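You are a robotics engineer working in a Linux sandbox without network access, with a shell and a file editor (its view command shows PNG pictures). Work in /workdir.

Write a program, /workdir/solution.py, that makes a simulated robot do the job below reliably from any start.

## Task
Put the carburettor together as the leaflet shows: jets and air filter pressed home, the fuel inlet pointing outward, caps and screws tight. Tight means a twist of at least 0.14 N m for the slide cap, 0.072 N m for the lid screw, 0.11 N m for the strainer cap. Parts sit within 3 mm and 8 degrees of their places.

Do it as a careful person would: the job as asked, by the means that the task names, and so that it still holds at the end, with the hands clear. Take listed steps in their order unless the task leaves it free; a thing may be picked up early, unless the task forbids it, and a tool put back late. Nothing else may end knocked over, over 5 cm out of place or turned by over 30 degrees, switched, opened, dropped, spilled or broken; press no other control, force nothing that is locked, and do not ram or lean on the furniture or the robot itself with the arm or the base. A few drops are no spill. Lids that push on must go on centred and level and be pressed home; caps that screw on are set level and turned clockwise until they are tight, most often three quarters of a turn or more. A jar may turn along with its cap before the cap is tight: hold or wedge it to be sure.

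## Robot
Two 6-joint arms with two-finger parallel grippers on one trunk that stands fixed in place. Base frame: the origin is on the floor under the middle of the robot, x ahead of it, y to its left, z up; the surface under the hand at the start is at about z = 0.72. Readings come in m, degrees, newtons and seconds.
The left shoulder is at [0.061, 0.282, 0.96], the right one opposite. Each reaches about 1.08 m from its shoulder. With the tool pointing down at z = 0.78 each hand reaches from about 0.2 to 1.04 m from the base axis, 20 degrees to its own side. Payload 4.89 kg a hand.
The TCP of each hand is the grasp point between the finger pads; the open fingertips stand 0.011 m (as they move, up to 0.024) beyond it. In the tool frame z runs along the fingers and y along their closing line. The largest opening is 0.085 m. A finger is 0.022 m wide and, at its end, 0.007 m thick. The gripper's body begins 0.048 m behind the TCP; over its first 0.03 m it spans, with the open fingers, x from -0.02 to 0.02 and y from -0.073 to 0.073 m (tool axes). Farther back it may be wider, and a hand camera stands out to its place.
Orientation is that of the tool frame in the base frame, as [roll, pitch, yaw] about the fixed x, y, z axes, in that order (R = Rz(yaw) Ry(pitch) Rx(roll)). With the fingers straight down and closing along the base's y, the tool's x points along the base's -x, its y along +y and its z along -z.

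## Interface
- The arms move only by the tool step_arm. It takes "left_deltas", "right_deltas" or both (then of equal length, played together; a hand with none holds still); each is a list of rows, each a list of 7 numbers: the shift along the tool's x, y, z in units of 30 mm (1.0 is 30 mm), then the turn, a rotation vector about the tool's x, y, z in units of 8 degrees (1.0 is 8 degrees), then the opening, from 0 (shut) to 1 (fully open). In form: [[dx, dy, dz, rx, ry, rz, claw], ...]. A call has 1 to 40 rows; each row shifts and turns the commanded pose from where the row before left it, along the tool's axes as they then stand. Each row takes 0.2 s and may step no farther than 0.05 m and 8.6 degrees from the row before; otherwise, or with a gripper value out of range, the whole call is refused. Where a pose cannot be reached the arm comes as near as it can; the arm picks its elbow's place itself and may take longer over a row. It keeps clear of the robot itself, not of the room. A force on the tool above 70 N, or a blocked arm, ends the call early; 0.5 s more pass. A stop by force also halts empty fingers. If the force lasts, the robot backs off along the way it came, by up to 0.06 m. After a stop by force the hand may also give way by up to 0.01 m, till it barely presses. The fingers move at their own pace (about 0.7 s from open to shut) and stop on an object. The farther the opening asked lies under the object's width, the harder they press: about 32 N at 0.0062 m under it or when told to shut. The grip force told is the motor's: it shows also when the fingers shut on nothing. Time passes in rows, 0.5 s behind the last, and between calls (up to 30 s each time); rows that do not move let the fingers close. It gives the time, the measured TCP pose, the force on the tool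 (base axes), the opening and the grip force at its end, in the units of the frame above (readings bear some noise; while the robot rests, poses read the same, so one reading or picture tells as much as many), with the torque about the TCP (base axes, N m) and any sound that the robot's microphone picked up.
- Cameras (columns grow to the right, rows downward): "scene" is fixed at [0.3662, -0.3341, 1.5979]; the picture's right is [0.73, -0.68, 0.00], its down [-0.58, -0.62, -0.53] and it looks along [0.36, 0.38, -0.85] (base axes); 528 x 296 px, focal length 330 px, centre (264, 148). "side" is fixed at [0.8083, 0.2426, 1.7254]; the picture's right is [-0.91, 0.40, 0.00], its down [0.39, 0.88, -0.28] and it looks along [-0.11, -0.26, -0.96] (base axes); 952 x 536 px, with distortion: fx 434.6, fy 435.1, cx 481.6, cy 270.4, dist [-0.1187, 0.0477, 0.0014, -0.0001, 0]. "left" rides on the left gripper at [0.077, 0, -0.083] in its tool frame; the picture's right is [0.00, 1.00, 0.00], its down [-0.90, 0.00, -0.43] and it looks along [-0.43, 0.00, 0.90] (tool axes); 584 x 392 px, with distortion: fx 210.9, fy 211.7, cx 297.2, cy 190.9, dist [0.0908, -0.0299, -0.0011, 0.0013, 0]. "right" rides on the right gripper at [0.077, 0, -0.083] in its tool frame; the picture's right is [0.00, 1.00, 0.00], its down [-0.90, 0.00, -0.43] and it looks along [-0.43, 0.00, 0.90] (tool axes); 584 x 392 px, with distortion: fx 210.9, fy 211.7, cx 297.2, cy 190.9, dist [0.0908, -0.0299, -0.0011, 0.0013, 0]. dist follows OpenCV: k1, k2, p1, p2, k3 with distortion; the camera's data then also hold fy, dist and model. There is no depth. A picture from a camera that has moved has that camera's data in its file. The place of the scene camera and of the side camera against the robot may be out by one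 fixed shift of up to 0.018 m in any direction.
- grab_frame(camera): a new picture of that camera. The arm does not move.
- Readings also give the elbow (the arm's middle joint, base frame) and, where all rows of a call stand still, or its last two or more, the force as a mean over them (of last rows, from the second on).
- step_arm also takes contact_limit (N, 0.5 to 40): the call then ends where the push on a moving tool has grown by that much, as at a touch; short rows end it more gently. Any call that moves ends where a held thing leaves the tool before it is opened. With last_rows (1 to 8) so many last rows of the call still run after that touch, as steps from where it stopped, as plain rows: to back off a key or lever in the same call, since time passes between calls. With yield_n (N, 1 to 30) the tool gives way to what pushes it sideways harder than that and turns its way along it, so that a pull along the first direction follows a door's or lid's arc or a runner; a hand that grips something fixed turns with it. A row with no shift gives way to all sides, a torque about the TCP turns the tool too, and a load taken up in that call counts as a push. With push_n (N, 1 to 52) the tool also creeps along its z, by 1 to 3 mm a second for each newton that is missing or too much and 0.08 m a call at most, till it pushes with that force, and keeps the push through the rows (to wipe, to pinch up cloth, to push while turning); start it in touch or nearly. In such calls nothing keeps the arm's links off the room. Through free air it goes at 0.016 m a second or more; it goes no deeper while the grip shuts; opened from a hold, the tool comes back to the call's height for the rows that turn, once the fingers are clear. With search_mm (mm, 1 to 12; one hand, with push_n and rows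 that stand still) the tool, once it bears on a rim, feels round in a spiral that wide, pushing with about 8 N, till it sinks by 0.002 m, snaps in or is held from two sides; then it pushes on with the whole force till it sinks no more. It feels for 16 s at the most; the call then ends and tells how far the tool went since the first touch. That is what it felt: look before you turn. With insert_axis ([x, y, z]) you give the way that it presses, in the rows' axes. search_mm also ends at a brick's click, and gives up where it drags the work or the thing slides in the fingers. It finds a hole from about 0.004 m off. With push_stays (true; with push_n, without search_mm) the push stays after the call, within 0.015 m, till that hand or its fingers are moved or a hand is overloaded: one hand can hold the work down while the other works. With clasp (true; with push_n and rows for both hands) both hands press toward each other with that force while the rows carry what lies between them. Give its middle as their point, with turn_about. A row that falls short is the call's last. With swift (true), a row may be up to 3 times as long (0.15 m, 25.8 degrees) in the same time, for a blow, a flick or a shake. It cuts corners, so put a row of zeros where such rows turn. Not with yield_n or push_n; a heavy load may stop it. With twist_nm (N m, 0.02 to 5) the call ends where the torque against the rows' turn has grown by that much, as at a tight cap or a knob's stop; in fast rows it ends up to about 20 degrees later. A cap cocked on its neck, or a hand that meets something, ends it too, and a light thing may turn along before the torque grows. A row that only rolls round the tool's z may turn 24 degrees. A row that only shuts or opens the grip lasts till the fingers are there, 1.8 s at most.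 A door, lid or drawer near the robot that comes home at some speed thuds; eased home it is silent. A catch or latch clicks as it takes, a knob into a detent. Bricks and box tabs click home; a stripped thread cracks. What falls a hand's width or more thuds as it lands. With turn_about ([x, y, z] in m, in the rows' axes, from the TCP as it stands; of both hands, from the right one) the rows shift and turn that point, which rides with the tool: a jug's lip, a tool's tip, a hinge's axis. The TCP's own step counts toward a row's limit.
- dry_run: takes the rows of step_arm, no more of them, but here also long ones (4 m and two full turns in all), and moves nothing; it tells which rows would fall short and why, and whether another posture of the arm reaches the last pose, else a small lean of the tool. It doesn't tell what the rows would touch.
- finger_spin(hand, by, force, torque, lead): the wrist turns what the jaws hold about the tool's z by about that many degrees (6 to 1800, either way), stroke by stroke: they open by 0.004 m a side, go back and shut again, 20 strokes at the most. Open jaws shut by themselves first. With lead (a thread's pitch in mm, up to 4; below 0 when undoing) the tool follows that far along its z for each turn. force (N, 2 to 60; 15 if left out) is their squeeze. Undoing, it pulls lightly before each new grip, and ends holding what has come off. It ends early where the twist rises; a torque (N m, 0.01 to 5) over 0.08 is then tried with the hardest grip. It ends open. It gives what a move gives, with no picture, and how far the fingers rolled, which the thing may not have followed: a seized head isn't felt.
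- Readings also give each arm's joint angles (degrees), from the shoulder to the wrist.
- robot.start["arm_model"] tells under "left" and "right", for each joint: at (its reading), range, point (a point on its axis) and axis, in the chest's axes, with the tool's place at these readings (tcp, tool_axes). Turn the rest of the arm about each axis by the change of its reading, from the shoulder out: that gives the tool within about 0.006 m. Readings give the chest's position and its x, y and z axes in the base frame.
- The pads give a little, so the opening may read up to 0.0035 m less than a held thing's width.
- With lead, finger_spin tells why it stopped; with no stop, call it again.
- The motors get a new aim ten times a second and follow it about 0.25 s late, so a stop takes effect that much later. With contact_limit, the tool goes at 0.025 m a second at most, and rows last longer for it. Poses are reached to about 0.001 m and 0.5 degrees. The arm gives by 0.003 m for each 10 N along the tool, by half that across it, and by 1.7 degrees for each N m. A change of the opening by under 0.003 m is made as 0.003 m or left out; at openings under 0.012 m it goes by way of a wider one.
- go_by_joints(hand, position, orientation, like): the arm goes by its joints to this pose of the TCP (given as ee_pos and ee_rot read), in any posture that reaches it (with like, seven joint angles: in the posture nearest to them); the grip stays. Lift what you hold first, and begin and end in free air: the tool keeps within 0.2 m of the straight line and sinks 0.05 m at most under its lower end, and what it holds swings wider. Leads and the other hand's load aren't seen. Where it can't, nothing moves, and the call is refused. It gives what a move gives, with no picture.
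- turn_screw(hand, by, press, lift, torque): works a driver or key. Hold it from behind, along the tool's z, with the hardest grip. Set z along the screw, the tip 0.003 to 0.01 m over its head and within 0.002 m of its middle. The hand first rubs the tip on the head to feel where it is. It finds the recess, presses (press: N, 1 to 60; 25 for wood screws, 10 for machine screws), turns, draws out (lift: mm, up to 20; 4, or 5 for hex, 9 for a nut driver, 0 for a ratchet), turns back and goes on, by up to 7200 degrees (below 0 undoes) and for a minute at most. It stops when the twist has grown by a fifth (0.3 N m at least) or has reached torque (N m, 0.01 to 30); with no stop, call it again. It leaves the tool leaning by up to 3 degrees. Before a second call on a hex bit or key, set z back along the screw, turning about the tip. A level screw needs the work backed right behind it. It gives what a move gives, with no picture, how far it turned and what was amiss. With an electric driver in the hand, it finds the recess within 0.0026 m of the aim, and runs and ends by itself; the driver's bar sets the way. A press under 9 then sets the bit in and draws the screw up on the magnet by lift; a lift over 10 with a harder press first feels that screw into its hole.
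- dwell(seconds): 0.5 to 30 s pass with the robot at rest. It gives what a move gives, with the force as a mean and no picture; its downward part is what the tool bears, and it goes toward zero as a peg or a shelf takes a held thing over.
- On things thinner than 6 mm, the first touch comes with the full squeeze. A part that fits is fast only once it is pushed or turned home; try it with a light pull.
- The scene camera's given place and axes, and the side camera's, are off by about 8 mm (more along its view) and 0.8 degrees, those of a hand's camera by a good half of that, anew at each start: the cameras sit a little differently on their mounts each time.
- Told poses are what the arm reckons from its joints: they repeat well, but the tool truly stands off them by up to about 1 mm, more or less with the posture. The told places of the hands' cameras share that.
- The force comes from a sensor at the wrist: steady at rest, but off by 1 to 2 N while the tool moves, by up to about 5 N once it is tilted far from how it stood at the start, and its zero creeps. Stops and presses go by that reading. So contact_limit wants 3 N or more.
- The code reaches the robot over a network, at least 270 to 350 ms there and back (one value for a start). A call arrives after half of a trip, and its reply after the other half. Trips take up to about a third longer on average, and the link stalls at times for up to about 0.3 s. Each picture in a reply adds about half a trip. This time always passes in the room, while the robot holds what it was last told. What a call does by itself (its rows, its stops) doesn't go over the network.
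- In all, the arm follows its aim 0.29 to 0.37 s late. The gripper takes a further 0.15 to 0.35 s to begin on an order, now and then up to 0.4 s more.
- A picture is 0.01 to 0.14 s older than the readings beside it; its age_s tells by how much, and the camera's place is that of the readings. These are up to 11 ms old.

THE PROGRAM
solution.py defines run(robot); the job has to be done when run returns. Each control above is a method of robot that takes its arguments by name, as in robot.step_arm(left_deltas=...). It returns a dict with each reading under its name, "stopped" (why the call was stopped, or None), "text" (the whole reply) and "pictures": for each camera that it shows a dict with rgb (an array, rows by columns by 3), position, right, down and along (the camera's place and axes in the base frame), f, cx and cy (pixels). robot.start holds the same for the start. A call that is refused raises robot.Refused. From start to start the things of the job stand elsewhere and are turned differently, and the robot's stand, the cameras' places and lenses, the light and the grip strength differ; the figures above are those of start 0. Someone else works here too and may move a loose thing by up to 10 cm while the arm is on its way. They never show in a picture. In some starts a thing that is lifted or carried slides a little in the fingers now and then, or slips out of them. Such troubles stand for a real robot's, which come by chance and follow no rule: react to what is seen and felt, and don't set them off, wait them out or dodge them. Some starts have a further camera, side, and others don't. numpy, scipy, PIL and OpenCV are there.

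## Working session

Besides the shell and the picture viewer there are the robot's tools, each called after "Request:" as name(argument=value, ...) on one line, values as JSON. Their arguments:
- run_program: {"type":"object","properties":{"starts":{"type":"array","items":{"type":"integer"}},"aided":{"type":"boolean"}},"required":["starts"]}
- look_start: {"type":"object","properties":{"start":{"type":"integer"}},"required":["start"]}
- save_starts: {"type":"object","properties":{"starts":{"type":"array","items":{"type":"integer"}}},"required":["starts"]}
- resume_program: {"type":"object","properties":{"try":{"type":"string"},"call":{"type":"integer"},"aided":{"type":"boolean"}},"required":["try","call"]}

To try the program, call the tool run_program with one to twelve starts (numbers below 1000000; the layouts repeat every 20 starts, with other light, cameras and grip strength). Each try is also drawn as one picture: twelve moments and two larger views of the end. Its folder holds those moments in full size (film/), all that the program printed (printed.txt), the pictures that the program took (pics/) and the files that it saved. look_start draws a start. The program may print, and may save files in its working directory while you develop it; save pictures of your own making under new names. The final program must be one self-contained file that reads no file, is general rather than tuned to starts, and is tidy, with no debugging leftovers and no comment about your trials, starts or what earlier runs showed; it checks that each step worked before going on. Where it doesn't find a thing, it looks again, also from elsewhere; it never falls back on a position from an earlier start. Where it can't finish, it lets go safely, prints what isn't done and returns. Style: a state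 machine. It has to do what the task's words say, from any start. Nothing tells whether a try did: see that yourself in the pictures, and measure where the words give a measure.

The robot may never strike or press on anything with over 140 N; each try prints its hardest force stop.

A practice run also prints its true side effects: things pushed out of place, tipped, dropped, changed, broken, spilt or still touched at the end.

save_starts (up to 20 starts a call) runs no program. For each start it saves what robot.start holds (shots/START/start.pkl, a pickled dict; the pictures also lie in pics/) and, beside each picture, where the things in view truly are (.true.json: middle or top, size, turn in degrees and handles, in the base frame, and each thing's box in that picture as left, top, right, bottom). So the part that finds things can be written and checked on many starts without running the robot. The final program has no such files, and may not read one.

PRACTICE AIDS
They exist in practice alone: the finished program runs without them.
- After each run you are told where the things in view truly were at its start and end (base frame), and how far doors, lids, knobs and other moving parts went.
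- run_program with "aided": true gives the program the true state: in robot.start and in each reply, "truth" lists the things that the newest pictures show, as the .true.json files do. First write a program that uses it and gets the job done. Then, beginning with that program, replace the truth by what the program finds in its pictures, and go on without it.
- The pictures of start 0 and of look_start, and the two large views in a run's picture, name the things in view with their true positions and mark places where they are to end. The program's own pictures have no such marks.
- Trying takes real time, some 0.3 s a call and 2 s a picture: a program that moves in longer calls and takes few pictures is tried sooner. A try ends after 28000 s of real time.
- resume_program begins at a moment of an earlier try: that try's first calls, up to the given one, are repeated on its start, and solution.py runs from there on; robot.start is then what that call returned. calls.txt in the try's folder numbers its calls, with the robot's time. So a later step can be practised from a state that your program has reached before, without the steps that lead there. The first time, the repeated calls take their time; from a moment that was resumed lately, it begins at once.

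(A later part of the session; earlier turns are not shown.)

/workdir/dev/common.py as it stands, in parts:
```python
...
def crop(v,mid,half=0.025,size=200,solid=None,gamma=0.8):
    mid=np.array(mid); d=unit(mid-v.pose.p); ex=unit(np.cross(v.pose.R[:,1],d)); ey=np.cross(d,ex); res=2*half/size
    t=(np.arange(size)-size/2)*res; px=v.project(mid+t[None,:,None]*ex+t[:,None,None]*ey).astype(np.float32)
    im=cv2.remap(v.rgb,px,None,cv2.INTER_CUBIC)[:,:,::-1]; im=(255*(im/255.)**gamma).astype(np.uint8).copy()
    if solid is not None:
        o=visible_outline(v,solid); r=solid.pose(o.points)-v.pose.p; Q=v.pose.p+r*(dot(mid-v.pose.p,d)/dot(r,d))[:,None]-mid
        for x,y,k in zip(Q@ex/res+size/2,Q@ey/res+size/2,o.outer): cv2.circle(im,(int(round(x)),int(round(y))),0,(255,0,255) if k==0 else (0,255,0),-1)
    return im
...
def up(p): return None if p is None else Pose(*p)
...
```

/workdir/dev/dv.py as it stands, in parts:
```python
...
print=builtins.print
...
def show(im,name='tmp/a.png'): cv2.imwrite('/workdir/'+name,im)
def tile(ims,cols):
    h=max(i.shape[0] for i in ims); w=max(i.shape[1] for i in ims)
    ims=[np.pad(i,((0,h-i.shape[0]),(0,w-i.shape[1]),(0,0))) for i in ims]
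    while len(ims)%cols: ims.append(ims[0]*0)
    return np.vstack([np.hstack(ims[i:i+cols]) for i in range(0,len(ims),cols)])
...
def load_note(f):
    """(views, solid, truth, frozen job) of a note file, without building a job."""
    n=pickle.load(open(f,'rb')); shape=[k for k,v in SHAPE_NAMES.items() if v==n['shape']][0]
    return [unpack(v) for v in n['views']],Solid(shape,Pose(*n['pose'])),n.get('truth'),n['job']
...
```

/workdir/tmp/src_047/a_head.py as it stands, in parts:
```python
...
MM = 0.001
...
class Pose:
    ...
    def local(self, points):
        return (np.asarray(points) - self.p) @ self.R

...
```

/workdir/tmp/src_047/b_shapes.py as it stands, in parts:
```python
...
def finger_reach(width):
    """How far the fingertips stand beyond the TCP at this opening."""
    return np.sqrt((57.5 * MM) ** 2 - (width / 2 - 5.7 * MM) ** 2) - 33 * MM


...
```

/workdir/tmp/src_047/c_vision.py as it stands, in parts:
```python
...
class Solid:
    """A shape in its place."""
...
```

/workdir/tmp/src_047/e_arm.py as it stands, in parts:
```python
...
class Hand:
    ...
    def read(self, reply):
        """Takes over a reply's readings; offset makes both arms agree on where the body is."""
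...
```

```bash
cd /workdir; for d in runs/047_*; do echo "== ${d:5}: $(grep -v '^ \|^[0-9]\|^END' $d/log.txt | sed 's/; the commanded.*//; s/the \(left\|right\) arm did not get through: stopped in row [0-9]* //' | cut -c1-95 | uniq -c | head -8 | tr -s ' ' | tr '\n' '|')"; done; awk '/locate strainer /{f=1} f' runs/047_start127/log.txt | cut -c1-150 | grep -v "recover\|carry\|choose" | head -60
```

```text
== 047_start120:  1 pick: the far lid screw is no longer where it was| 1 The carburettor is together.|
== 047_start121:  1 The carburettor is together.|
== 047_start122:  1 align: (left hand): the held thing left the tool| 1 hand_over: nothing is to be felt in the other hand's fingers| 2 drive: the far lid screw did not tighten: the bit has found no recess| 1 drive: the far lid screw did not tighten: the bit has slid off the head| 1 drive: the far lid screw did not tighten: the work gives way under the push| 1 pick: no clear way for the left arm| 1 The carburettor is together.|
== 047_start123:  1 align: (left hand): the held thing left the tool| 1 pick: the far lid screw did not come up| 1 The carburettor is together.|
== 047_start124:  1 pick: the near lid screw did not come up| 1 The carburettor is together.|
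== 047_start125:  1 The carburettor is together.|
== 047_start126:  1 The carburettor is together.|
== 047_start127:  1 pick: the fingers shut to 0.0 mm, not on the near lid screw| 1 the strainer does not sit right| 1 pick: the fingers met something over the strainer| 3 locate: the strainer is not to be seen| 9 pick: there is no room to take the strainer| 1 locate: the strainer is not to be seen| 1 Not done: strainer, strainer cap, air filter.|
== 047_start128:  1 The carburettor is together.|
== 047_start129:  1 pick: the fingers shut to 46.2 mm, not on the gasket| 1 The carburettor is together.|
801 locate strainer  t=2574 real=2163
   809: locate 3 1.43 1.14 
809 pick strainer  t=2602 real=2177
   809: grip left ready 24.00 0 0.02 False 
   812: pre-grasp 0.70 0.32 
   813: approach False -0.33 
816 align strainer  t=2619 real=2186
   821: held 2 0.57 [-0.6 -0.6 -6.8]mm [-0. -0.  0.]deg 
   827: held 2 0.50 [ 0.7  0.5 -9.4]mm [0. 0. 0.]deg 
   833: held 2 0.66 [ -2.8   2.7 -18.4]mm [-0.  0.  0.]deg 
834 insert strainer  t=2699 real=2242
   839: lowered False [ 0.48 54.89 94.17] [-0.6  0.7  0.4] 
839 release strainer  t=2708 real=2247
841 press_home strainer  t=2712 real=2249
   845: touch 6.50 6.50 [-0.9  1.   0.1] 
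   852: touch 4.70 4.60 [-0.6  1.2  1.6] 
854 retake strainer  t=2735 real=2262
the strainer does not sit right
   862: seated 3 0.36 
862 pick strainer  t=2753 real=2273
   862: grip left ready 24.00 0 1.10 False 
   868: pre-grasp 0.59 0.33 
   869: approach True 3.91 
pick: the fingers met something over the strainer
872 locate strainer  t=2780 real=2283
   879: locate failed 0.51 
locate: the strainer is not to be seen
881 survey strainer  t=2810 real=2301
   918: survey air filter 1.03 [   0.13 -312.79   19.17] 
   918: survey strainer cap 1.39 [-79.68 150.05   8.06] 
   918: survey strainer 0.59 [131.56 157.81  -5.02] 
918 locate strainer  t=2893 real=2355
   926: locate failed 0.52 
locate: the strainer is not to be seen
928 survey strainer  t=2953 real=2383
   962: survey air filter 0.93 [  -0.15 -312.89   19.63] 
   962: survey strainer cap 1.41 [-79.59 150.     7.71] 
   962: survey strainer 0.50 [127.62 178.18   7.51] 
962 locate strainer  t=3035 real=2427
   969: locate 3 0.52 14.99 
   975: locate 3 0.56 4.83 
   981: locate 3 0.65 198.38 
locate: the strainer is not to be seen
983 survey strainer  t=3140 real=2482
   1016: survey air filter 1.03 [   0.19 -312.73   19.11] 
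   1016: survey strainer cap 1.39 [-79.75 150.35   8.23] 
   1016: survey strainer 0.60 [ 135.31 -100.43   -3.46] 
1016 locate strainer  t=3215 real=2523
   1022: locate 3 0.69 175.83 
   1028: locate 3 0.61 51.01 
   1033: locate 2 0.72 4.56 
1033 pick strainer  t=3302 real=2565
pick: there is no room to take the strainer
1036 locate strainer  t=3318 real=2574
   1040: locate 2 0.91 1.48 
1040 pick strainer  t=3328 real=2583
pick: there is no room to take the strainer
1043 locate strainer  t=3348 real=2592
   1049: locate 3 0.70 8.32 
1049 pick strainer  t=3368 real=2606
```

```bash
cd /workdir && ls runs/047_start127/n08* | tr '\n' ' '; python3 - <<'EOF'
exec(open('/workdir/dev/dv.py').read())
ims=[]
for f in ('n0821_held','n0827_held','n0833_held','n0862_seated'):
    views,solid,T,job=load_note(f'/workdir/runs/047_start127/{f}.pkl')
    body=up(job['body']); h=job['hands']['left']; tool=up(h['pose'])
    exp=Solid(solid.shape,tool*up(h['load'])) if h['load'] else solid
    print(f,body.local(solid.pose.p)*1e3,body.local(exp.pose.p)*1e3,h['width'],body.local(tool(finger_reach(h['width'])*Z))*1e3)
    ims+=[crop(v,body(np.array([0,54,120])*MM),0.04,330,solid) for v in views[:2]]
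show(tile(ims,4))
EOF
```

```text
runs/047_start127/n0801_locate.pkl runs/047_start127/n0801_locate.png runs/047_start127/n0809_locate.pkl runs/047_start127/n0809_locate.png runs/047_start127/n0812_pre-grasp.pkl runs/047_start127/n0812_pre-grasp.png runs/047_start127/n0821_held.pkl runs/047_start127/n0821_held.png runs/047_start127/n0827_held.pkl runs/047_start127/n0827_held.png runs/047_start127/n0833_held.pkl runs/047_start127/n0833_held.png runs/047_start127/n0862_seated.pkl runs/047_start127/n0862_seated.png runs/047_start127/n0868_pre-grasp.pkl runs/047_start127/n0868_pre-grasp.png runs/047_start127/n0879_locate failed.pkl runs/047_start127/n0879_locate failed.png n0821_held [ -0.2246  53.3483 106.0754] [  0.3488  53.9405 112.9191] 0.012 [  0.3171  53.8759 125.9189]
n0827_held [  0.72    54.3641 103.2615] [ -0.0246  53.8482 112.6754] 0.012 [  0.5171  54.3758 132.5189]
n0833_held [-2.5194 56.8965 94.5693] [  0.3203  54.1638 112.9615] 0.012 [  0.1174  54.1755 142.2189]
n0862_seated [-0.3992 51.9082 97.6252] [-0.3992 51.9082 97.6252] 0.0853 [  8.5103  89.8094 158.4398]
```

View /workdir/tmp/a.png

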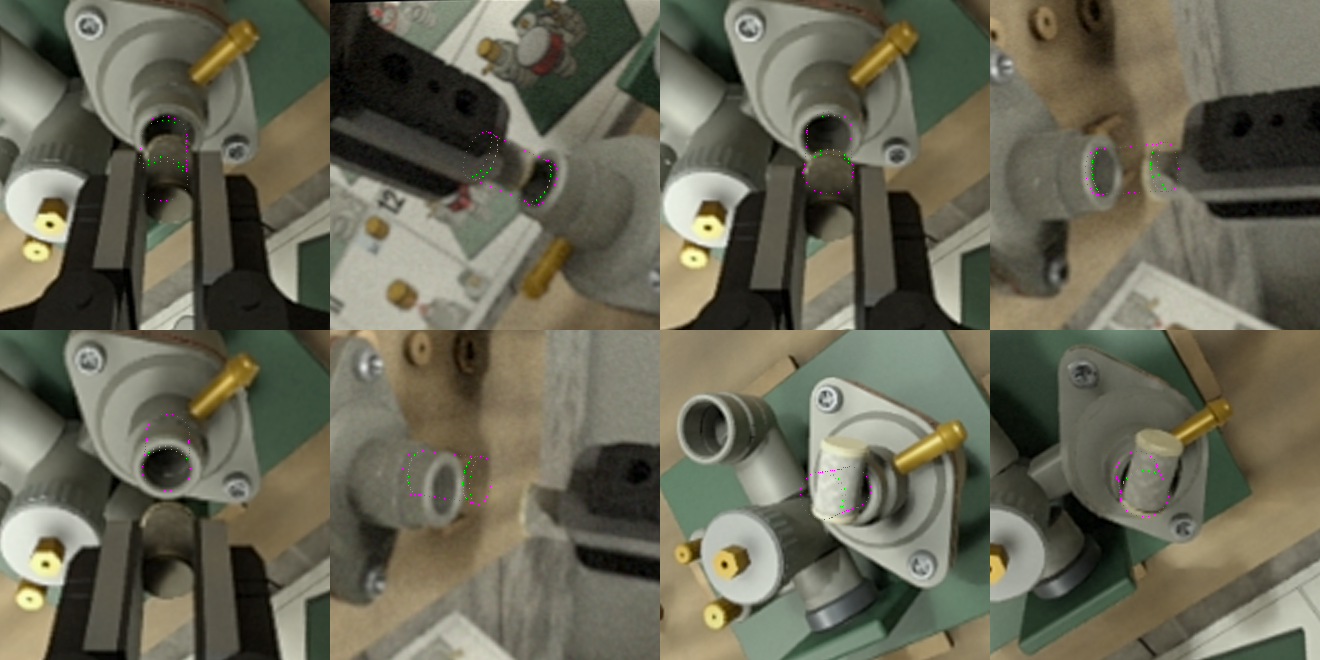

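```bash
cd /workdir && cat src/d_find.py
```

```text
# ---------------------------------------------------------------------------------- finding parts

# The tint of each colour against the wood: red less green, blue less green, and their spreads.
TINTS = np.float32([(0, 0, 9, 9), (0.15, -0.52, 0.2, 0.21), (-0.14, 0.26, 0.1, 0.15), (-0.1, 0.05, 0.08, 0.14),
                    (0.65, 0, 0.3, 0.25), (-0.48, -0.25, 0.2, 0.2), (0.02, -0.03, 0.07, 0.09), (-0.1, 0.1, 0.2, 0.25),
                    (-0.09, 0.11, 0.09, 0.16)])
GOOD_MATCH, SURE_MATCH = 0.7, 0.85
HOLLOW = (SLIDE, STRAINER_CAP)
# How a lid that has fallen may rest on its neck: its tilt, and its spin about its own axis.
OVERTURNED_LID = [(119, 0), (119, 18), (119, -18), (119, 36), (119, -36), (129, 126), (129, -126), (180, 0)]


def likeness(samples, colour):
    """How well samples of a view match a colour, from 0 to 1."""
    tint = TINTS[colour]
    off = (samples[..., 1:] / (samples[..., :1] + 0.05) - tint[..., :2]) / tint[..., 2:]
    return np.exp(-0.5 * dot(off, off))


class Ground:
    """The height of whatever loose parts may rest on, on a grid around the body."""

    CORNER, CELL, SIZE = np.array([-0.4, -0.56]), MM, (700, 1120)

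    def __init__(self):
        self.heights = np.full(self.SIZE, -BOARD_THICKNESS, np.float32)
        for piece in (BOARD, BODY.pieces[0], *(shape.pieces[0] for shape in FITTINGS)):
            (i0, j0), (i1, j1) = self.index(piece.cage.min(0)), self.index(piece.cage.max(0))
            cells = np.stack(np.mgrid[i0:i1 + 1, j0:j1 + 1, :1], -1)[:, :, 0] * self.CELL
            inside = piece.distance(cells + np.r_[self.CORNER, (piece.z0 + piece.z1) / 2]) < 0
            self.heights[i0:i1 + 1, j0:j1 + 1][inside] = piece.z1
        self.sure_heights = cv2.erode(self.heights, np.ones((5, 5)))

    def index(self, points):
        cells = np.clip(np.int32(np.round((points[..., :2] - self.CORNER) / self.CELL)), 0, np.subtract(self.SIZE, 1))
        return cells[..., 0], cells[..., 1]

    def under(self, points):
        return self.heights[self.index(points)]

    def rest(self, shape, middles, axes):
        """The middles, in the body's frame, lowered or raised until the shape just touches; it may graze a step."""
        skin = middles[:, None] + (shape.feelers - shape.middle) @ np.swapaxes(axes, 1, 2)
        return middles + np.max(self.sure_heights[self.index(skin)] - skin[..., 2], 1)[:, None] * Z


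def edge_fit(view, points, normals, colours, blur):
    """For outlines in many poses: how well each point lies on an edge of its colour, and whether it is in sight."""
    inward = normals * (-(1.4 + blur / 2) * length(view.pose.p - points[:, :1]) / view.focal[0])[..., None]
    pixels, inner = view.project(points), view.project(points + inward)
    x, y = np.moveaxis(unit(inner - pixels), -1, 0)
    grain = sample(view.grain(blur), pixels)
    edge = np.maximum(grain[..., 0] * (x * x - y * y) + grain[..., 1] * 2 * x * y, 0)
    return edge * likeness(sample(view.soft, inner), colours) - 0.1, sample(view.clear, inner)


def ribbing(view, middles, along):
    """For springs in many poses: above zero where the view shows their coils, below where it ought to but does not."""
    side = unit(np.cross(along, view.pose.p - middles))
    grid = np.array(list(itertools.product((-3 * MM, 0, 3 * MM), [4.5 * MM], np.arange(-20, 21) * COIL_PITCH / 4)))
    pixels = view.project(middles[:, None] + grid @ np.stack([side, np.cross(side, along), along], 1))
    lines = sample(np.float32(view.rgb[..., 1]), pixels, cv2.INTER_CUBIC).reshape(len(middles), 3, -1).clip(0) + 10
    bend = np.abs(lines[..., :-4] - 2 * lines[..., 2:-2] + lines[..., 4:]) / lines[..., 2:-2]
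    resolved = np.clip(length(pixels[:, 4] - pixels[:, 0]) - 1.8, 0, 1) * sample(view.clear, pixels).mean(1)
    return (np.mean(bend / (bend + 0.15), (1, 2)) - 0.35) * resolved


def resemblance(shape, middles, axes, views, blur=0):
    """For many poses at once, how much more of the shape's edges and colours the views show than chance would."""
    total, weights = np.zeros(len(middles)), 0.3
    for view in views:
        distance = length(view.pose.p - middles)
        toward = (view.pose.p - middles) / distance[:, None]
        local = np.einsum("nij,ni->nj", axes, toward)
        polar = np.minimum(angle(local, Z) // 10, 17)
        bearing = 0 if shape.is_round else np.round(np.degrees(np.arctan2(local[:, 1], local[:, 0])) / 20) % 18
        keys, which = np.unique(np.int32(polar * 18 + bearing), return_inverse=True)
        stock = [shape.stock_outline(divmod(int(key), 18)) for key in keys]
        points, normals, colours, extent = (np.stack(column)[which] for column in zip(*stock))
        placed = np.swapaxes(frame(axes[..., 2], toward + 1e-6 * X) if shape.is_round else axes, 1, 2)
        fit, seen = edge_fit(view, middles[:, None] + points @ placed, normals @ placed, colours, blur)
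        nearness = 0.2 / distance.mean()
        coils = ribbing(view, middles, axes[..., 2]) if shape is SPRING else 0.0
        total, weights = total + nearness * (extent * np.mean(fit * seen, 1) + coils), weights + nearness * seen.mean()
    return total / weights


def best_views(views, point, count=4):
    """The nearest views that show the point."""
    around = point + np.vstack([0 * Z, heading(np.arange(0, 360, 60)) * 8 * MM])
    showing = [view for view in views if np.sum(view.sees(around)) > 3]
    return sorted(showing, key=lambda view: length(view.pose.p - point))[:count]


def likely_spots(kind, views, room, count, around=None):
    """Places, in the body's frame, where the views agree that something of the part's colour stands."""
    xs, ys = np.arange(-0.36, 0.26, 3 * MM), np.arange(-0.48, 0.54, 3 * MM)
    if around:
        (x, y, _), radius = room.body.local(around[0]), around[1]
        xs, ys = (c + np.arange(-radius, radius, 3 * MM) for c in (x, y))
    cells = np.stack(np.broadcast_arrays(xs[:, None], ys, 0.0), -1)
    cells[..., 2] = GROUND.under(cells) + kind.spot_height
    points = room.body(cells)
    total, seen = np.zeros(cells.shape[:2]), np.zeros(cells.shape[:2])
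    for view in views:
        unusual = view.large_and_unusual if kind.shape is FILTER else view.unusual
        marks = unusual * likeness(view.soft, kind.colour) * view.clear
        marks = cv2.GaussianBlur(marks, (0, 0), kind.shape.reach * 250)
        marks -= 0.7 * cv2.blur(marks, (int(kind.shape.reach * 4000),) * 2)
        pixels = view.project(points)
        weight = sample(view.clear, pixels) * (0.2 / length(points - view.pose.p)) ** 4
        total, seen = total + weight * np.sqrt(np.maximum(sample(marks, pixels), 0)), seen + weight
    response = np.float32(total / (seen + 0.3))
    response[(room.leaflet.local(points)[..., 0] > 5 * MM) & (LEAFLET.distance(room.leaflet.local(points)) < 0.01)] = 0
    window = np.ones((2 * int(kind.shape.reach / (4 * MM)) + 1,) * 2, np.uint8)
    peaks = (response == cv2.dilate(response, window)) & (response > 0.1)
    return cells[peaks][np.argsort(-response[peaks])[:count]]


def attitudes(kind, on_edge):
    """Axes in which a part may come to rest; on an edge it may lean any way."""
    tilts = set(kind.tilts) | ({18, 36, 54, 72, 108, 126, 144} if on_edge else set())
    if not kind.shape.is_round:
        tilts = [tilt for tilt in tilts if tilt < 40]
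    spins, step = ([0], 20) if kind.shape.is_round else (range(0, 360, 15), 30)
    axes = [turn(heading(bearing), tilt) @ turn(Z, spin) for tilt in tilts for spin in spins
            for bearing in np.arange(0, 360, step / max(np.sin(np.radians(tilt)), 0.05))]
    if kind.shape is LID and kind.setbacks:
        axes += [turn(Z, yaw) @ turn(X, tilt) @ turn(Z, spin) for tilt, spin in OVERTURNED_LID for yaw in spins]
    return np.array(axes)


def match_at(kind, spot, views, room):
    """The best resting pose for the part near a spot, with its score."""
    shape, body = kind.shape, room.body
    views = best_views(views, body(spot))
    if len(views) < 2:
        return 0.0, None

    def scores(middles, axes, slack, using=views):
        middles = GROUND.rest(shape, middles, axes)
        blur = round(slack * view_scale * 2) / 2
        skin = body(middles[:, None] + (shape.feelers[:40] - shape.middle) @ np.swapaxes(axes, 1, 2))
        in_leaflet = np.maximum(-LEAFLET.distance(room.leaflet.local(skin)).min(1) - 3 * MM, 0)
        askew = np.abs(angle(axes[..., 2], Z)[:, None] - kind.tilts).min(1) > 10
        return middles, resemblance(shape, body(middles), body.R @ axes, using, blur) - in_leaflet / 0.03 - 0.025 * askew

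    view_scale = views[0].focal[0] / length(views[0].pose.p - body(spot))
    surroundings = spot + heading(np.arange(0, 360, 20))[:, None] * np.linspace(0, shape.reach + 5 * MM, 6)[:, None]
    on_edge = np.ptp(GROUND.under(surroundings)) > 0
    step = max(2 * MM, shape.reach / 6)
    shifts = np.array(list(itertools.product(range(-3, 4), range(-3, 4), [0]))) * step
    shifts, axes = shifts[length(shifts) < 3.2 * step], attitudes(kind, on_edge)
    middles, axes = np.tile(spot + shifts, (len(axes), 1)), np.repeat(axes, len(shifts), 0)
    score = np.concatenate([scores(middles[k:k + 2000], axes[k:k + 2000], step / 2, views[:2])[1]
                            for k in range(0, len(axes), 2000)])
    best = np.argsort(-score)[:24]
    middles, axes = middles[best], axes[best]
    for shrink, survivors in ((1.0, 16), (0.7, 12), (0.5, 8), (0.35, 6), (0.25, 4), (0.18, 3), (0.12, 2), (0.08, 1)):
        brood = 240 // len(axes)
        jitter = RANDOM.normal(size=(len(axes) * brood, 6)) * shrink * (np.arange(len(axes) * brood) % brood > 0)[:, None]
        twist = Rotation.from_rotvec(jitter[:, 3:] * np.radians([8, 8, 8] if on_edge or shape is LID else [0, 0, 8]))
        axes = twist.as_matrix() @ np.repeat(axes, brood, 0)
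        middles, score = scores(np.repeat(middles, brood, 0) + 0.6 * step * jitter[:, :3], axes,
                                max(shrink - 0.25, 0) * step / 2)
        best = score.reshape(-1, brood).argmax(1) + np.arange(0, len(score), brood)
        best = best[np.argsort(-score[best])[:survivors]]
        middles, axes, score = middles[best], axes[best], score[best]
    return score[0], Solid(shape, body * Pose(middles[0] - axes[0] @ shape.middle, axes[0]))


def fitness(solid, views, screens):
    """How clearly the views show the solid's edges and colours: near zero by chance, 0.1 to 0.5 where it is."""
    outlines = [(view, visible_outline(view, solid, screens)) for view in views]
    fits = [edge_fit(view, solid.pose(outline.points)[None], outline.normals[None] @ solid.pose.R.T, outline.inner, 0)[0]
            for view, outline in outlines if len(outline.points)]
    return sum(fit.sum() for fit in fits) / max(sum(fit.size for fit in fits), 40)


def enclosure(solid, views, screens):
    """How clearly the solid's rim shows on opposite sides at once, as it does not on a mere line."""
    scores = []
    for view in views:
        outline = visible_outline(view, solid, screens)
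        rim = outline[outline.outer == NOTHING]
        if len(rim.points) >= 10:
            points, normals = solid.pose(rim.points), rim.normals @ solid.pose.R.T
            fit = edge_fit(view, points[None], normals[None], rim.inner, 0.5)[0][0] + 0.1
            facing = np.maximum(heading(np.arange(0, 360, 30))[:, :2] @ view.across(points, normals)[1].T - 0.8, 0)
            sides = (facing @ fit / (facing.sum(1) + 1e-9)).reshape(2, -1).min(0)
            shown = (facing.sum(1) > 0.2).reshape(2, -1).all(0)
            scores += [sides[shown].mean()] if shown.any() else []
    return sum(scores) / max(len(scores), 2)


def pinch_point(tool):
    return tool((finger_reach(0) - 5 * MM) * Z)


def slipped(solid, tool, views, outlines, slide, swivel):
    """The best of many guesses at how a part has moved between the pads, given how far it may slide and swivel."""
    pivot = pinch_point(tool)
    usual = np.array([slide, 0.8 * MM, slide, np.radians(swivel) * min(1, 0.03 / solid.shape.reach)])
    steps = np.zeros((1, 4))
    for shrink, blur, survivors in ((1, 2, 30), (0.4, 1.5, 20), (0.25, 1, 10), (0.15, 0.5, 5), (0.08, 0, 1)):
        steps = np.repeat(steps, 1200 // len(steps), 0)
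        steps = steps + RANDOM.normal(size=steps.shape) * usual * shrink
        turns = Rotation.from_rotvec(steps[:, 3:] * tool.R[:, 1]).as_matrix().swapaxes(1, 2)
        shifts = pivot + steps[:, :3] @ tool.R.T
        merit = -0.02 * (steps[:, 1] / MM) ** 2
        for view, outline in zip(views, outlines):
            if len(outline.points) > 5:
                points = (solid.pose(outline.points) - pivot) @ turns + shifts[:, None]
                merit += edge_fit(view, points, outline.normals @ solid.pose.R.T @ turns, outline.inner, blur)[0].mean(1)
        best = np.argsort(-merit)[:survivors]
        steps, moved = steps[best], Pose(shifts[best[0]], turns[best[0]].T) * Pose(-pivot) * solid.pose
    return Solid(solid.shape, moved)


def spun(solid, angles=(-16, -12, -8, -4, 4, 8, 12, 16)):
    """The solid turned about its axis by each of the angles."""
    return [Solid(solid.shape, solid.pose * Pose(R=turn(Z, degrees))) for degrees in angles]


def track(solid, tool, views, screens):
    """Finds a held part again, trusting that it sits as before unless the views clearly say otherwise.

    It may swivel between the pads or slide downward, but hardly slides up or sideways.
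    """
    def merit(fit):
        seen, share = fit
        slide, swivel = (seen.middle - solid.middle) / MM, angle(seen.pose.axis, solid.pose.axis)
        sideways = length((seen.pose(solid.pose.local(pinch_point(tool))) - pinch_point(tool))[:2]) / MM
        doubt = (np.clip(0.015 * (length(slide) - 1.5), 0, 0.06) + np.clip(0.025 * (swivel - 0.7), 0, 0.09)
                 + 0.04 * max(slide[2] - 3, 0) + 0.025 * max(sideways - 3, 0))
        return weight * (fitness(seen, views, screens) + 0.3 * share) - doubt

    def best_of(starts):
        freedom = np.r_[MM, MM, MM, np.radians([0.3, 0.4, 1])]
        return max((refine(start, views, freedom, screens, (2, 1.5, 1.2, 1.2), tool.R) for start in starts), key=merit)

    outlines = [visible_outline(view, solid, screens) for view in views]
    weight = np.sqrt(max(sum(len(outline.points) for outline in outlines), 100) / 100)
    outlines = [outline[::len(outline.points) // 80 + 1] for outline in outlines]
    guesses = [solid] + [slipped(solid, tool, views, outlines, slide * MM, swivel)
                         for slide, swivel in ((1.5, 0), (5, 0), (1.5, 7), (3, 16), (7, 20))]
    best = best_of(guesses)
    if not solid.shape.is_round:
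        turned = best_of([best_of(spun(best[0]))[0]])
        best = turned if fitness(turned[0], views, screens) > fitness(best[0], views, screens) + 0.025 else best
    return best


def openness(solid, views):
    """Above zero where the views show the rim of the solid's bore, below zero where they ought to but do not."""
    piece, evidence = solid.shape.pieces[0], 0.0
    ring, normals, _ = piece.loops(MM)[1]
    outward = solid.pose.axis * (1 if piece.mouths[0] == piece.z1 else -1)
    points = solid.pose(ring + piece.mouths[0] * Z)
    for view in views:
        if angle(outward, view.pose.p - points[0]) < 70 and view.sees(points).all():
            pixels, across = view.across(points, normals @ solid.pose.R.T)
            steps = [sample(view.soft, pixels + k * across) for k in (-1.5, -0.5, 0.5, 1.5)]
            evidence += np.median(np.max([contrast(a, b) for a, b in zip(steps, steps[2:])], 0)) - 0.2
    return evidence


def brassiness(lid, views):
    """How much brass the views show where the lid's inlet ought to be."""
    points = lid.pose(np.linspace((0, 25, 13), (0, 30, 13), 4) * MM)
    return sum(likeness(sample(view.soft, view.project(points)), BRASS).mean() for view in views)


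def right_way_round(solid, views):
    """The solid, or its twin if the views show its bore at the other end or its inlet on the other side."""
    if solid.shape in HOLLOW and openness(solid.flipped(), views) > openness(solid, views) + 0.08:
        return solid.flipped()
    if solid.shape is LID:
        twin = spun(solid, [180])[0]
        return twin if brassiness(twin, views) > brassiness(solid, views) + 0.3 else solid
    return solid


def find_leaflet(views, guess):
    """Slides and turns the leaflet on the bench until its foot and sides lie on the steps in brightness."""
    def merit(pose, rim, inward):
        points, total = pose(np.stack([rim + step * MM * inward for step in (2, -2, -10)])), 0.0
        for view in views:
            pixels = view.project(points)
            light, seen = sample(view.soft, pixels)[..., 0] + 0.05, sample(view.clear, pixels).min(0)
            total += np.sum(seen * np.clip(np.log(light[0] / light[1:].max(0)), -0.1, 0.4))
        return total

    half = LEAFLET.size[1]
    foot = np.linspace(-0.7 * half * Y, 0.7 * half * Y, 40)
    sides = np.vstack([np.linspace(0.01 * Z, 0.2 * Z, 20) + side * half * Y for side in (-1, 1)])
    for shift, degrees, count in ((3 * MM, 1.5, 14), (0.7 * MM, 0.3, 4)):
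        guess = max((guess.nudged(np.r_[i * shift, 0, 0, 0, 0, np.radians(j * degrees)])
                     for i, j in itertools.product(range(-count, count + 1), repeat=2)),
                    key=lambda pose: merit(pose, foot, Z))
    return max((guess.shifted(guess.R[:, 1] * shift) for shift in np.arange(-0.08, 0.08, 2 * MM)),
               key=lambda pose: merit(pose, sides, -np.sign(sides) * Y))


def sharpen(solid, views, room, screens):
    """Refines a resting part's pose; on flat ground only its place and heading are in doubt."""
    levels = GROUND.under(room.body.local(solid.skin))
    under = GROUND.under(room.body.local(solid.middle) + 3 * MM * heading(np.arange(0, 360, 90)))
    upright, flat = Z * np.sign(solid.pose.axis[2]), np.ptp(levels) == 0 and solid.shape.is_round
    if under.min() == levels.max() and angle(solid.pose.axis, upright) < 7:
        axes = swing(solid.pose.axis, upright) @ solid.pose.R
        pose = Pose(solid.middle - axes @ solid.shape.middle, axes)
        solid, flat = Solid(solid.shape, pose.shifted((under.min() - room.height(pose(solid.shape.skin)).min()) * Z)), True
    freedom = np.r_[1.5 * MM, 1.5 * MM, 0.5 * MM, np.radians([0.2, 0.2, 4])] if flat else spread(1.5, 4)
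    return refine(solid, views, freedom, screens, (3, 3, 2, 2, 1.5, 1.2))


def find(kind, views, room, screens, around=None, count=30):
    """The best match for a kind of part in the views, with its score."""
    def verified(score, solid):
        near = best_views(views, solid.middle)
        if (kind.two_ended or kind.shape in HOLLOW) and solid.pose.axis[2] < 0:
            solid = solid.flipped()
        solid, share = sharpen(right_way_round(solid, near), near, room, screens) if near else (solid, 0.0)
        return score + share / 2 + enclosure(solid, near, screens), solid

    def merit(match):
        return match[1] and match[0] * 0.9 ** kind.doubts(match[1].middle) or 0.0

    spots, best = likely_spots(kind, views, room, count, around), (0.0, None)
    screens = [*screens, Solid(BOARD_SHAPE, room.body)]
    if kind.solid:
        spots = np.vstack([room.body.local(kind.solid.middle), spots])
    for first in range(0, len(spots), 6):
        found = [match_at(kind, spot, views, room) for spot in spots[first:first + 6]]
        found = sorted((match for match in found if match[1] and match[0] > 0.03), key=merit, reverse=True)[:2]
        best = max([best] + [verified(*match) for match in found], key=merit)
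        if merit(best) > SURE_MATCH:
            break
    return best


def find_again(kind, views, room, radius, count):
    """The best match near where a part was last seen; one that bears out a clear sighting scores higher."""
    score, solid = find(kind, views, room, room.solids([kind]), (kind.solid.middle, radius), count)
    if solid and length(solid.middle - kind.solid.middle) < 2.5 * MM and angle(solid.pose.axis, kind.solid.pose.axis) < 15:
        score = max(score, (score + min(kind.certainty, 1.0)) / 2)
    return score, solid


GROUND = Ground()
```

```bash
cd /workdir && cat src/g_skills.py
```

```text
# ----------------------------------------------------------------------------------------- skills

def look_around(hand, solid, skip, attempt=0):
    """Close pictures of a spot from three sides; each attempt takes other sides, and so casts other shadows."""
    hand.set_opening(FULL_OPENING)
    points = solid.pose(solid.shape.feelers[:16])
    first = -1 if hand.roll(hand.aim) < 0 else 1
    views = [hand.look_at(points, [slant(180 + first * (roll + off), elevation)
                                   for off, elevation in ((0, 56), (25, 56), (-25, 56), (0, 70), (50, 66), (-50, 66))], skip)
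             for roll in ((105, 0, -105), (135, 45, -65), (65, -45, -135))[attempt % 3]]
    return [view for view in views if view]


def look_at_ends(hand, solid, skip):
    """Close pictures of a lying solid from both its ends."""
    views = [hand.look_at(solid.pose(solid.shape.feelers[:16]),
                          [slant(bearing_of(end * solid.pose.axis) + off, elevation)
                           for elevation in (35, 45, 55) for off in (0, 20, -20)], skip) for end in (1, -1)]
    return [view for view in views if view]


def shut(hand, part, grip, solid):
    """Closes the fingers on the part and makes sure that they have it."""
    hand.set_opening(grip.width - 2.5 * MM if part.shape is GASKET else 0.0)
    hand.send([], 2)
    hand.lost, too_wide = False, hand.width - grip.width
    if hand.is_empty or not (too_wide < 5 * MM if grip.purpose == ROUGH else -3.5 * MM < too_wide < 2.5 * MM):
        found = hand.width
        hand.set_opening(grip.opening)
        hand.slide(-0.03 * hand.pose.axis)
        raise Trouble(f"the fingers shut to {found / MM:.1f} mm, not on the {part.name}")
    hand.load, hand.grip, part.holder = Solid(part.shape, grip.pose.inverse() * solid.pose), grip, hand


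def let_go(hand, part, slack):
    """Opens the fingers by the slack and draws them well off the part."""
    if part.holder is hand:
        part.solid, part.holder = hand.held, None
    depth, hand.load = finger_reach(0) - hand.load.skin[:, 2].min(), None
    hand.set_opening(max(hand.grip.width, hand.width - MM) + slack)
    hand.slide(-(depth + 0.02) * hand.pose.axis)


def fallen(solid, room):
    """The solid on the ground straight under where it is."""
    return Solid(solid.shape, solid.pose.shifted(-room.headroom(solid.skin) * Z))


def stand_off(grip, solid, gap):
    """The grip's pose, drawn back until the fingertips are so far from the part."""
    depth = finger_reach(grip.width) - grip.pose.local(solid.skin)[:, 2].min()
    return grip.pose.shifted(-(depth + gap) * grip.pose.axis)


def close_in(hand, part, grip):
    """Brings the open fingers over the part and makes sure that it is still there."""
    room, solid = hand.room, part.solid
    hand.set_opening(grip.opening)
    hand.travel(stand_off(grip, solid, 0.012), 0.5 * MM, 0.04)
    view = hand.snap()
    seen, share = refine(solid, [view], spread(1, 1), room.solids([part]))
    note("pre-grasp", share, length(seen.middle - solid.middle) / MM, views=[view], solid=seen)
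    if (share < 0.4 or length(seen.middle - solid.middle) > 3 * MM) and not part.doubts(solid.middle):
        hand.slide(-0.04 * hand.pose.axis)
        raise Trouble(f"the {part.name} is no longer where it was")


def pick_up(hand, part, grip):
    """Lowers the open fingers round the part by feel, shuts them and lifts it."""
    way = grip.pose.p - hand.pose.p
    overshoot = 2.5 * MM if grip.grounded else 0.0
    touched = hand.feel(grip.pose.axis * (dot(way, grip.pose.axis) + overshoot))
    short = dot(grip.pose.p - hand.pose.p, grip.pose.axis)
    note("approach", touched, short / MM)
    if touched and short > 2 * MM:
        hand.slide(-0.03 * hand.pose.axis)
        raise Trouble(f"the fingers met something over the {part.name}")
    if touched:
        hand.slide(-grip.pose.axis * (0.3 * MM + finger_reach(grip.width) - finger_reach(grip.opening)))
    shut(hand, part, grip, part.solid)
    if hand.slide(0.03 * Z):
        raise Trouble(f"the {part.name} did not come up")


def passing_room(giver, grip):
    """How much room the taker's fingers have beside the giver's."""
    taker = Solid(gripper(grip.opening), grip.pose)
    return min(a.shape.gap_to(a.pose.local(b.skin)) for a, b in ((taker, giver.fingers), (giver.fingers, taker)))


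def passing_grips(giver, grips):
    """The grips that keep clear of the giver's fingers; those that close across the giver's cost least."""
    for grip in grips:
        grip.opening = grip.width + 9 * MM
        spare = passing_room(giver, grip)
        grip.cost += 2 * abs(dot(grip.pose.R[:, 1], giver.pose.R[:, 1])) - min(spare / MM, 2)
        if spare > 0 and lies_between(grip, giver.held):
            yield grip


def meeting_pose(giver, grips):
    """A pose for the giver, with both hands near to straight down, at which the taker can come to the part."""
    taker, room, options = giver.other, giver.room, []
    for grip in sorted(grips, key=lambda grip: grip.cost)[:8]:
        relative = giver.pose.inverse() * grip.pose
        between = frame(Z - relative.axis, (0.6, 0.8, 0.1))
        for bearing, elevation, spin in itertools.product((0, 25, -25, 50, -50), (0, 15, -15, 35, -35), range(0, 360, 15)):
            axes = frame(slant(bearing - 90 * giver.sign, elevation), Z) @ turn(Z, spin) @ between.T
            lean = max(angle(axes[:, 2], -Z), angle(axes @ relative.axis, -Z))
            options.append((lean / 10 + abs(bearing) / 40 + grip.cost, axes, relative, grip))
    giver_spare = giver.checker()
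    for _, axes, relative, grip in sorted(options, key=lambda option: option[0])[:1500]:
        for place in itertools.product((-0.14, -0.06), (-0.03,), (0.14, 0.2, 0.28)):
            pose = Pose(room.body(place), axes)
            takes = [pose * relative * Pose(-back * Z) for back in (0, 0.06)]
            stations = zip((giver, taker, taker), (pose, *takes))
            if any(hand.links(station) is None or abs(hand.roll(station)) > 150 for hand, station in stations):
                continue
            taker_spare = taker.checker(width=grip.opening, rival_pose=pose, meeting=True)
            if giver_spare(pose) > 0.015 and taker_spare(takes[0]) > 0 and taker_spare(takes[1]) > 0.015:
                return pose, pose * relative
    raise Trouble("the hands cannot meet")


def feel_end(hand, solid, axes):
    """Touches the top of a solid with the shut fingers, and so corrects its place along its axis."""
    axis = solid.pose.axis
    top = solid.pose(solid.shape.skin[:, 2].max() * Z)
    hand.set_opening(0.0)
    hand.follow([tips_at(top + 7 * MM * axis, axes, 0.0)], 0.4 * MM)
    touched = hand.feel(-0.012 * axis)
    error = dot(hand.tips - top, axis)
    note("felt end", touched, error / MM)
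    hand.slide(0.008 * axis)
    if not touched:
        raise Trouble("nothing is to be felt in the other hand's fingers")
    return Solid(solid.shape, solid.pose.shifted(error * axis))


def pass_on(giver, part, make_grips):
    """The other hand takes the part over, with one of the grips that make_grips offers."""
    taker = giver.other
    taker.park()
    pose, planned = meeting_pose(giver, list(passing_grips(giver, make_grips(part, giver.held))))
    giver.travel(pose)
    taker.set_opening(0.05)
    waiting = stand_off(Grip(READY, planned, part.top[1]), giver.held, 0.022)
    across = giver.pose.R[:, 1] * np.sign(dot(giver.pose.R[:, 1], Z - X))
    views = [taker.look_at(planned(finger_reach(0) * Z)[None],
                           [unit(side * across - ahead * planned.axis) for side in (1, -1) for ahead in (0.6, 0.9, 1.3)]),
             taker.look([waiting * Pose(-back * Z, turn(Z, roll))
                         for back in (0, 0.015, 0.03) for roll in (0, 15, -15)], 5 * MM)]
    views = [view for view in views if view]
    seen, share = track(giver.held, giver.pose, views, [giver.fingers])
    note("passing", len(views), share, giver.held.pose.step_to(seen.pose), views=views, solid=seen)
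    if len(views) < 2 or share < 0.25:
        raise Trouble(f"the {part.name} does not show in the fingers")
    if right_way_round(seen, views) is not seen:
        giver.hold(right_way_round(seen, views))
        giver.grip.purpose = ROUGH
        raise Trouble(f"the {part.name} is held the wrong way round")
    if part.shape is SCREW:
        seen = feel_end(taker, seen, frame(-seen.pose.axis, planned.R[:, 0]))
    giver.hold(seen)
    grips = [grip for grip in passing_grips(giver, make_grips(part, seen))
             if taker.checker(width=grip.opening, meeting=True)(grip.pose) > 0]
    if not grips:
        raise Trouble(f"the {part.name} has slid too far into the fingers")
    grip = min(grips, key=lambda grip: grip.cost + length(planned.step_to(grip.pose)[3:]) * 2)
    taker.set_opening(grip.opening)
    taker.follow([stand_off(grip, seen, 0.008)], 0.4 * MM)
    touched = taker.feel(grip.pose.axis * dot(grip.pose.p - taker.pose.p, grip.pose.axis))
    note("taker", touched, taker.pose.local(grip.pose.p) / MM)
    if touched and length(grip.pose.p - taker.pose.p) > 1.5 * MM:
        taker.slide(-0.03 * taker.pose.axis)
        raise Trouble("the hands met too soon")
    shut(taker, part, grip, seen)
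    let_go(giver, part, 12 * MM)
    giver.park()


def free_spots(room, part):
    """Places on the board with nothing near them that both hands reach, the handiest first."""
    hand = part.holder
    spots = room.body(np.array(list(itertools.product(range(-120, 71, 10), range(-260, 261, 10), [0]))) * MM)
    spots = spots[[all(arm.links(arm.rolled(spot + 0.2 * Z + 0.03 * X, -Z, 0)) is not None for arm in (hand, hand.other))
                   for spot in spots]]
    cloud = room.cloud([part])[::7]
    spare = np.array([length((cloud - spot)[:, :2]).min() for spot in spots]) - part.shape.reach
    spare[BODY.pieces[0].distance(room.body.local(spots) + 4 * MM * Z) < 0.03] = 0
    spare[BOARD.distance(room.body.local(spots) - (part.shape.reach + 0.015) * X - MM * Z) > 0] = 0
    return spots[np.argsort(length(spots - hand.tips) / 20 - np.minimum(spare, 0.035))]


def set_down(hand, part, poses):
    """Lowers the part to the ground in the first of the tool poses that has room, and lets go."""
    spare = hand.checker(width=hand.width + 10 * MM, carrying=False)
    skin = np.vstack([hand.load.skin, gripper(hand.width).skin])
    poses = (pose.shifted((0.012 - hand.room.headroom(pose(skin))) * Z) for pose in poses)
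    if not hand.reach_any((pose for pose in poses if spare(pose) > 6 * MM), 0.7 * MM):
        raise Trouble(f"there is no room to put the {part.name} down")
    hand.feel(-0.016 * Z)
    let_go(hand, part, 10 * MM)


def put_down(part):
    """Sets the part down on a free spot of the board, as it is held."""
    hand = part.holder
    hand.other.park()
    set_down(hand, part, (Pose(spot - axes @ hand.load.middle, axes) for spot in free_spots(hand.room, part)[:12]
                          for axes in (turn(Z, yaw) @ hand.pose.R for yaw in (0, 45, -45, 90, -90, 180))))


def over_seat(room, part, height, spin):
    """The part's pose on its seat's axis, with its foot at this height."""
    return room.body * Pose((*part.seat[:2], height), turn(Z, spin))


def reaches_seat(hand, part):
    """Whether the arm is long enough to hold the part well over its seat."""
    tips = over_seat(hand.room, part, part.entry + part.top[0] + 0.03, 0).p
    return hand.links(hand.rolled(tips + finger_reach(0) * Z, -Z, 0)) is not None


def fitting_spin(hand, part, load):
    """Of the ways round in which the part may go in, the one that suits the hand best, and what it costs."""
    spare = hand.checker([part], hand.grip.width + 5 * MM if hand.load else part.top[1] + 5 * MM, carrying=False)
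    options = [(np.inf, 0)]
    for spin in range(0, 360, 15 if part.shape.is_round else 180 if part.two_ended else 360):
        pose = over_seat(hand.room, part, part.release + 4 * MM, spin) * load.inverse()
        room_left = min(spare(pose), spare(pose.shifted(0.03 * Z)))
        if room_left > (-MM if part.shape is GASKET else 0.5 * MM):
            awkward = abs(hand.roll(pose) - STROKE) if part.fit == CAP else angle(pose.R[:, 0], hand.sign * Y - X)
            options.append((max(4 - room_left / MM, 0) + awkward / 60, spin))
    return min(options)[::-1]


def measure_held(hand, part):
    """Finds the held part against the body, with the hand's own camera and from the side with the other.

    The long screwdriver, and a part that has given trouble, are looked at from a second side.
    """
    room, other = hand.room, hand.other
    foot = hand.held.skin[np.argsort(hand.held.skin[:, 2])[:150:10]]
    side = bearing_of(hand.pose.R[:, 1] * np.sign(dot(hand.pose.R[:, 1], other.sign * Y - 0.8 * X)))
    other.set_opening(FULL_OPENING)
    views = [hand.snap(), other.look_at(foot, [slant(side + off, elevation) for elevation in (28, 40)
                                               for off in (30, -30, 15, -15, 45, -45, 0, 150, -150)])]
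    if views[1] and (part.fit == TOOL or part.setbacks > 1):
        side = bearing_of(views[1].pose.p - foot[0])
        views.append(other.look_at(foot, [slant(side + off, 32) for off in (70, -70, 55, -55, 90, -90, 40, -40)]))
    screens = [hand.fingers, *(solid for solid in room.solids() if solid.shape not in FITTINGS)]
    views = [register(view, room.body, [hand.held] + [s for s in screens if s.shape is not BODY]) for view in views if view]
    seen, share = track(hand.held, hand.pose, views, screens)
    note("held", len(views), share, hand.held.pose.step_to(seen.pose), views=views, solid=seen)
    if share < 0.25:
        raise Trouble(f"the {part.name} does not show in the fingers")
    hand.hold(seen)


def look_on_body(hand, part):
    """Measures a part that sits on the carburettor; gives its place and the share of its edges that showed."""
    room = hand.room
    screens = room.solids([part])
    views = [register(view, room.body, [part.solid] + [s for s in screens if s.shape is not BODY])
             for view in look_around(hand, part.solid, [part])]
    shifted = [Solid(part.shape, part.solid.pose.shifted(3 * MM * side)) for side in heading(np.arange(0, 360, 60))]
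    seen, share = max((refine(guess, views, spread(1, 2), screens, (3, 2, 2, 1.5, 1.2))
                       for guess in [part.solid] + (shifted if part.shape.is_round else spun(part.solid))),
                      key=lambda fit: fitness(fit[0], views, screens) + 0.3 * fit[1])
    note("seated", len(views), share, views=views, solid=seen)
    return (right_way_round(seen, views) if part.shape is LID else seen), share


def square_up(hand, part):
    """Squeezes the gasket or the lid into line with the flange under it, across both pairs of flanks."""
    seat, opening = over_seat(hand.room, part, FLANGE_TOP, 0), FLANGE_WIDTH + 11 * MM
    spare = hand.checker([part], opening)
    for side in (1, -1):
        along = seat.R @ heading(side * FLANK_ANGLE)
        middle = seat(-2.5 * MM * Z) - side * 1.5 * MM * along
        pose = max((tips_at(middle, frame(-Z, flip * along), FLANGE_WIDTH) for flip in (1, -1)),
                   key=lambda pose: min(spare(pose), 0.5 * MM) - abs(hand.roll(pose)) * 1e-6)
        hand.set_opening(opening)
        hand.travel(pose.shifted(0.04 * Z), 0.4 * MM, 0.02)
        if not hand.feel(-0.04 * Z):
            hand.set_opening(FLANGE_WIDTH - 3 * MM)
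            note("squeezed", hand.width / MM, hand.force)
            hand.set_opening(opening)
        hand.slide(0.05 * Z)


def fingers_over(hand, point, width, skip):
    """An upright tool pose with the fingertips at the point, turned to where there is most room."""
    spare = hand.checker(skip, width)
    poses = [tips_at(point, down(yaw), width) for yaw in range(0, 360, 15)]
    return max(poses, key=lambda pose: min(spare(pose.shifted(3 * MM * Z)) / MM, 3)
               - abs(hand.roll(pose) - hand.roll(hand.aim)) / 90)


def touch(hand, point, skip=(), force=0.0, above=0.014):
    """Comes down on a point with the shut fingers, and presses if asked; gives how far over it they stop."""
    hand.set_opening(0.0)
    hand.travel(fingers_over(hand, point, 0.0, skip).shifted(above * Z), approach=0.02)
    hand.feel(-(above + 7 * MM) * Z)
    first = hand.tips[2] - point[2]
    if force and abs(first) < 6 * MM:
        hand.feel(-(max(first, 0) + force / STIFFNESS + 4 * MM) * Z, force, 0.002)
    excess = hand.tips[2] - point[2]
    note("touch", first / MM, excess / MM, hand.force)
    hand.slide(0.03 * Z)
    return excess


def press_on(hand, part, force=0.0):
    """How much too high the part's top stands after a touch or a press."""
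    return touch(hand, hand.room.body((*part.seat[:2], part.crown)), [part], force, max(part.entry - part.seat[2], 0.014))


def tighten(hand, torque, idle, push):
    """Turns clockwise in small steps until the wrist feels the torque; tells whether it did."""
    for _ in range(min(14, int(hand.roll(hand.aim) + 170) // 5)):
        hand.twist(5, push_n=push)
        note("twist", hand.moment[2] - idle, hand.room.height(hand.tips) / MM)
        if hand.moment[2] - idle >= torque:
            return True
    return False
```

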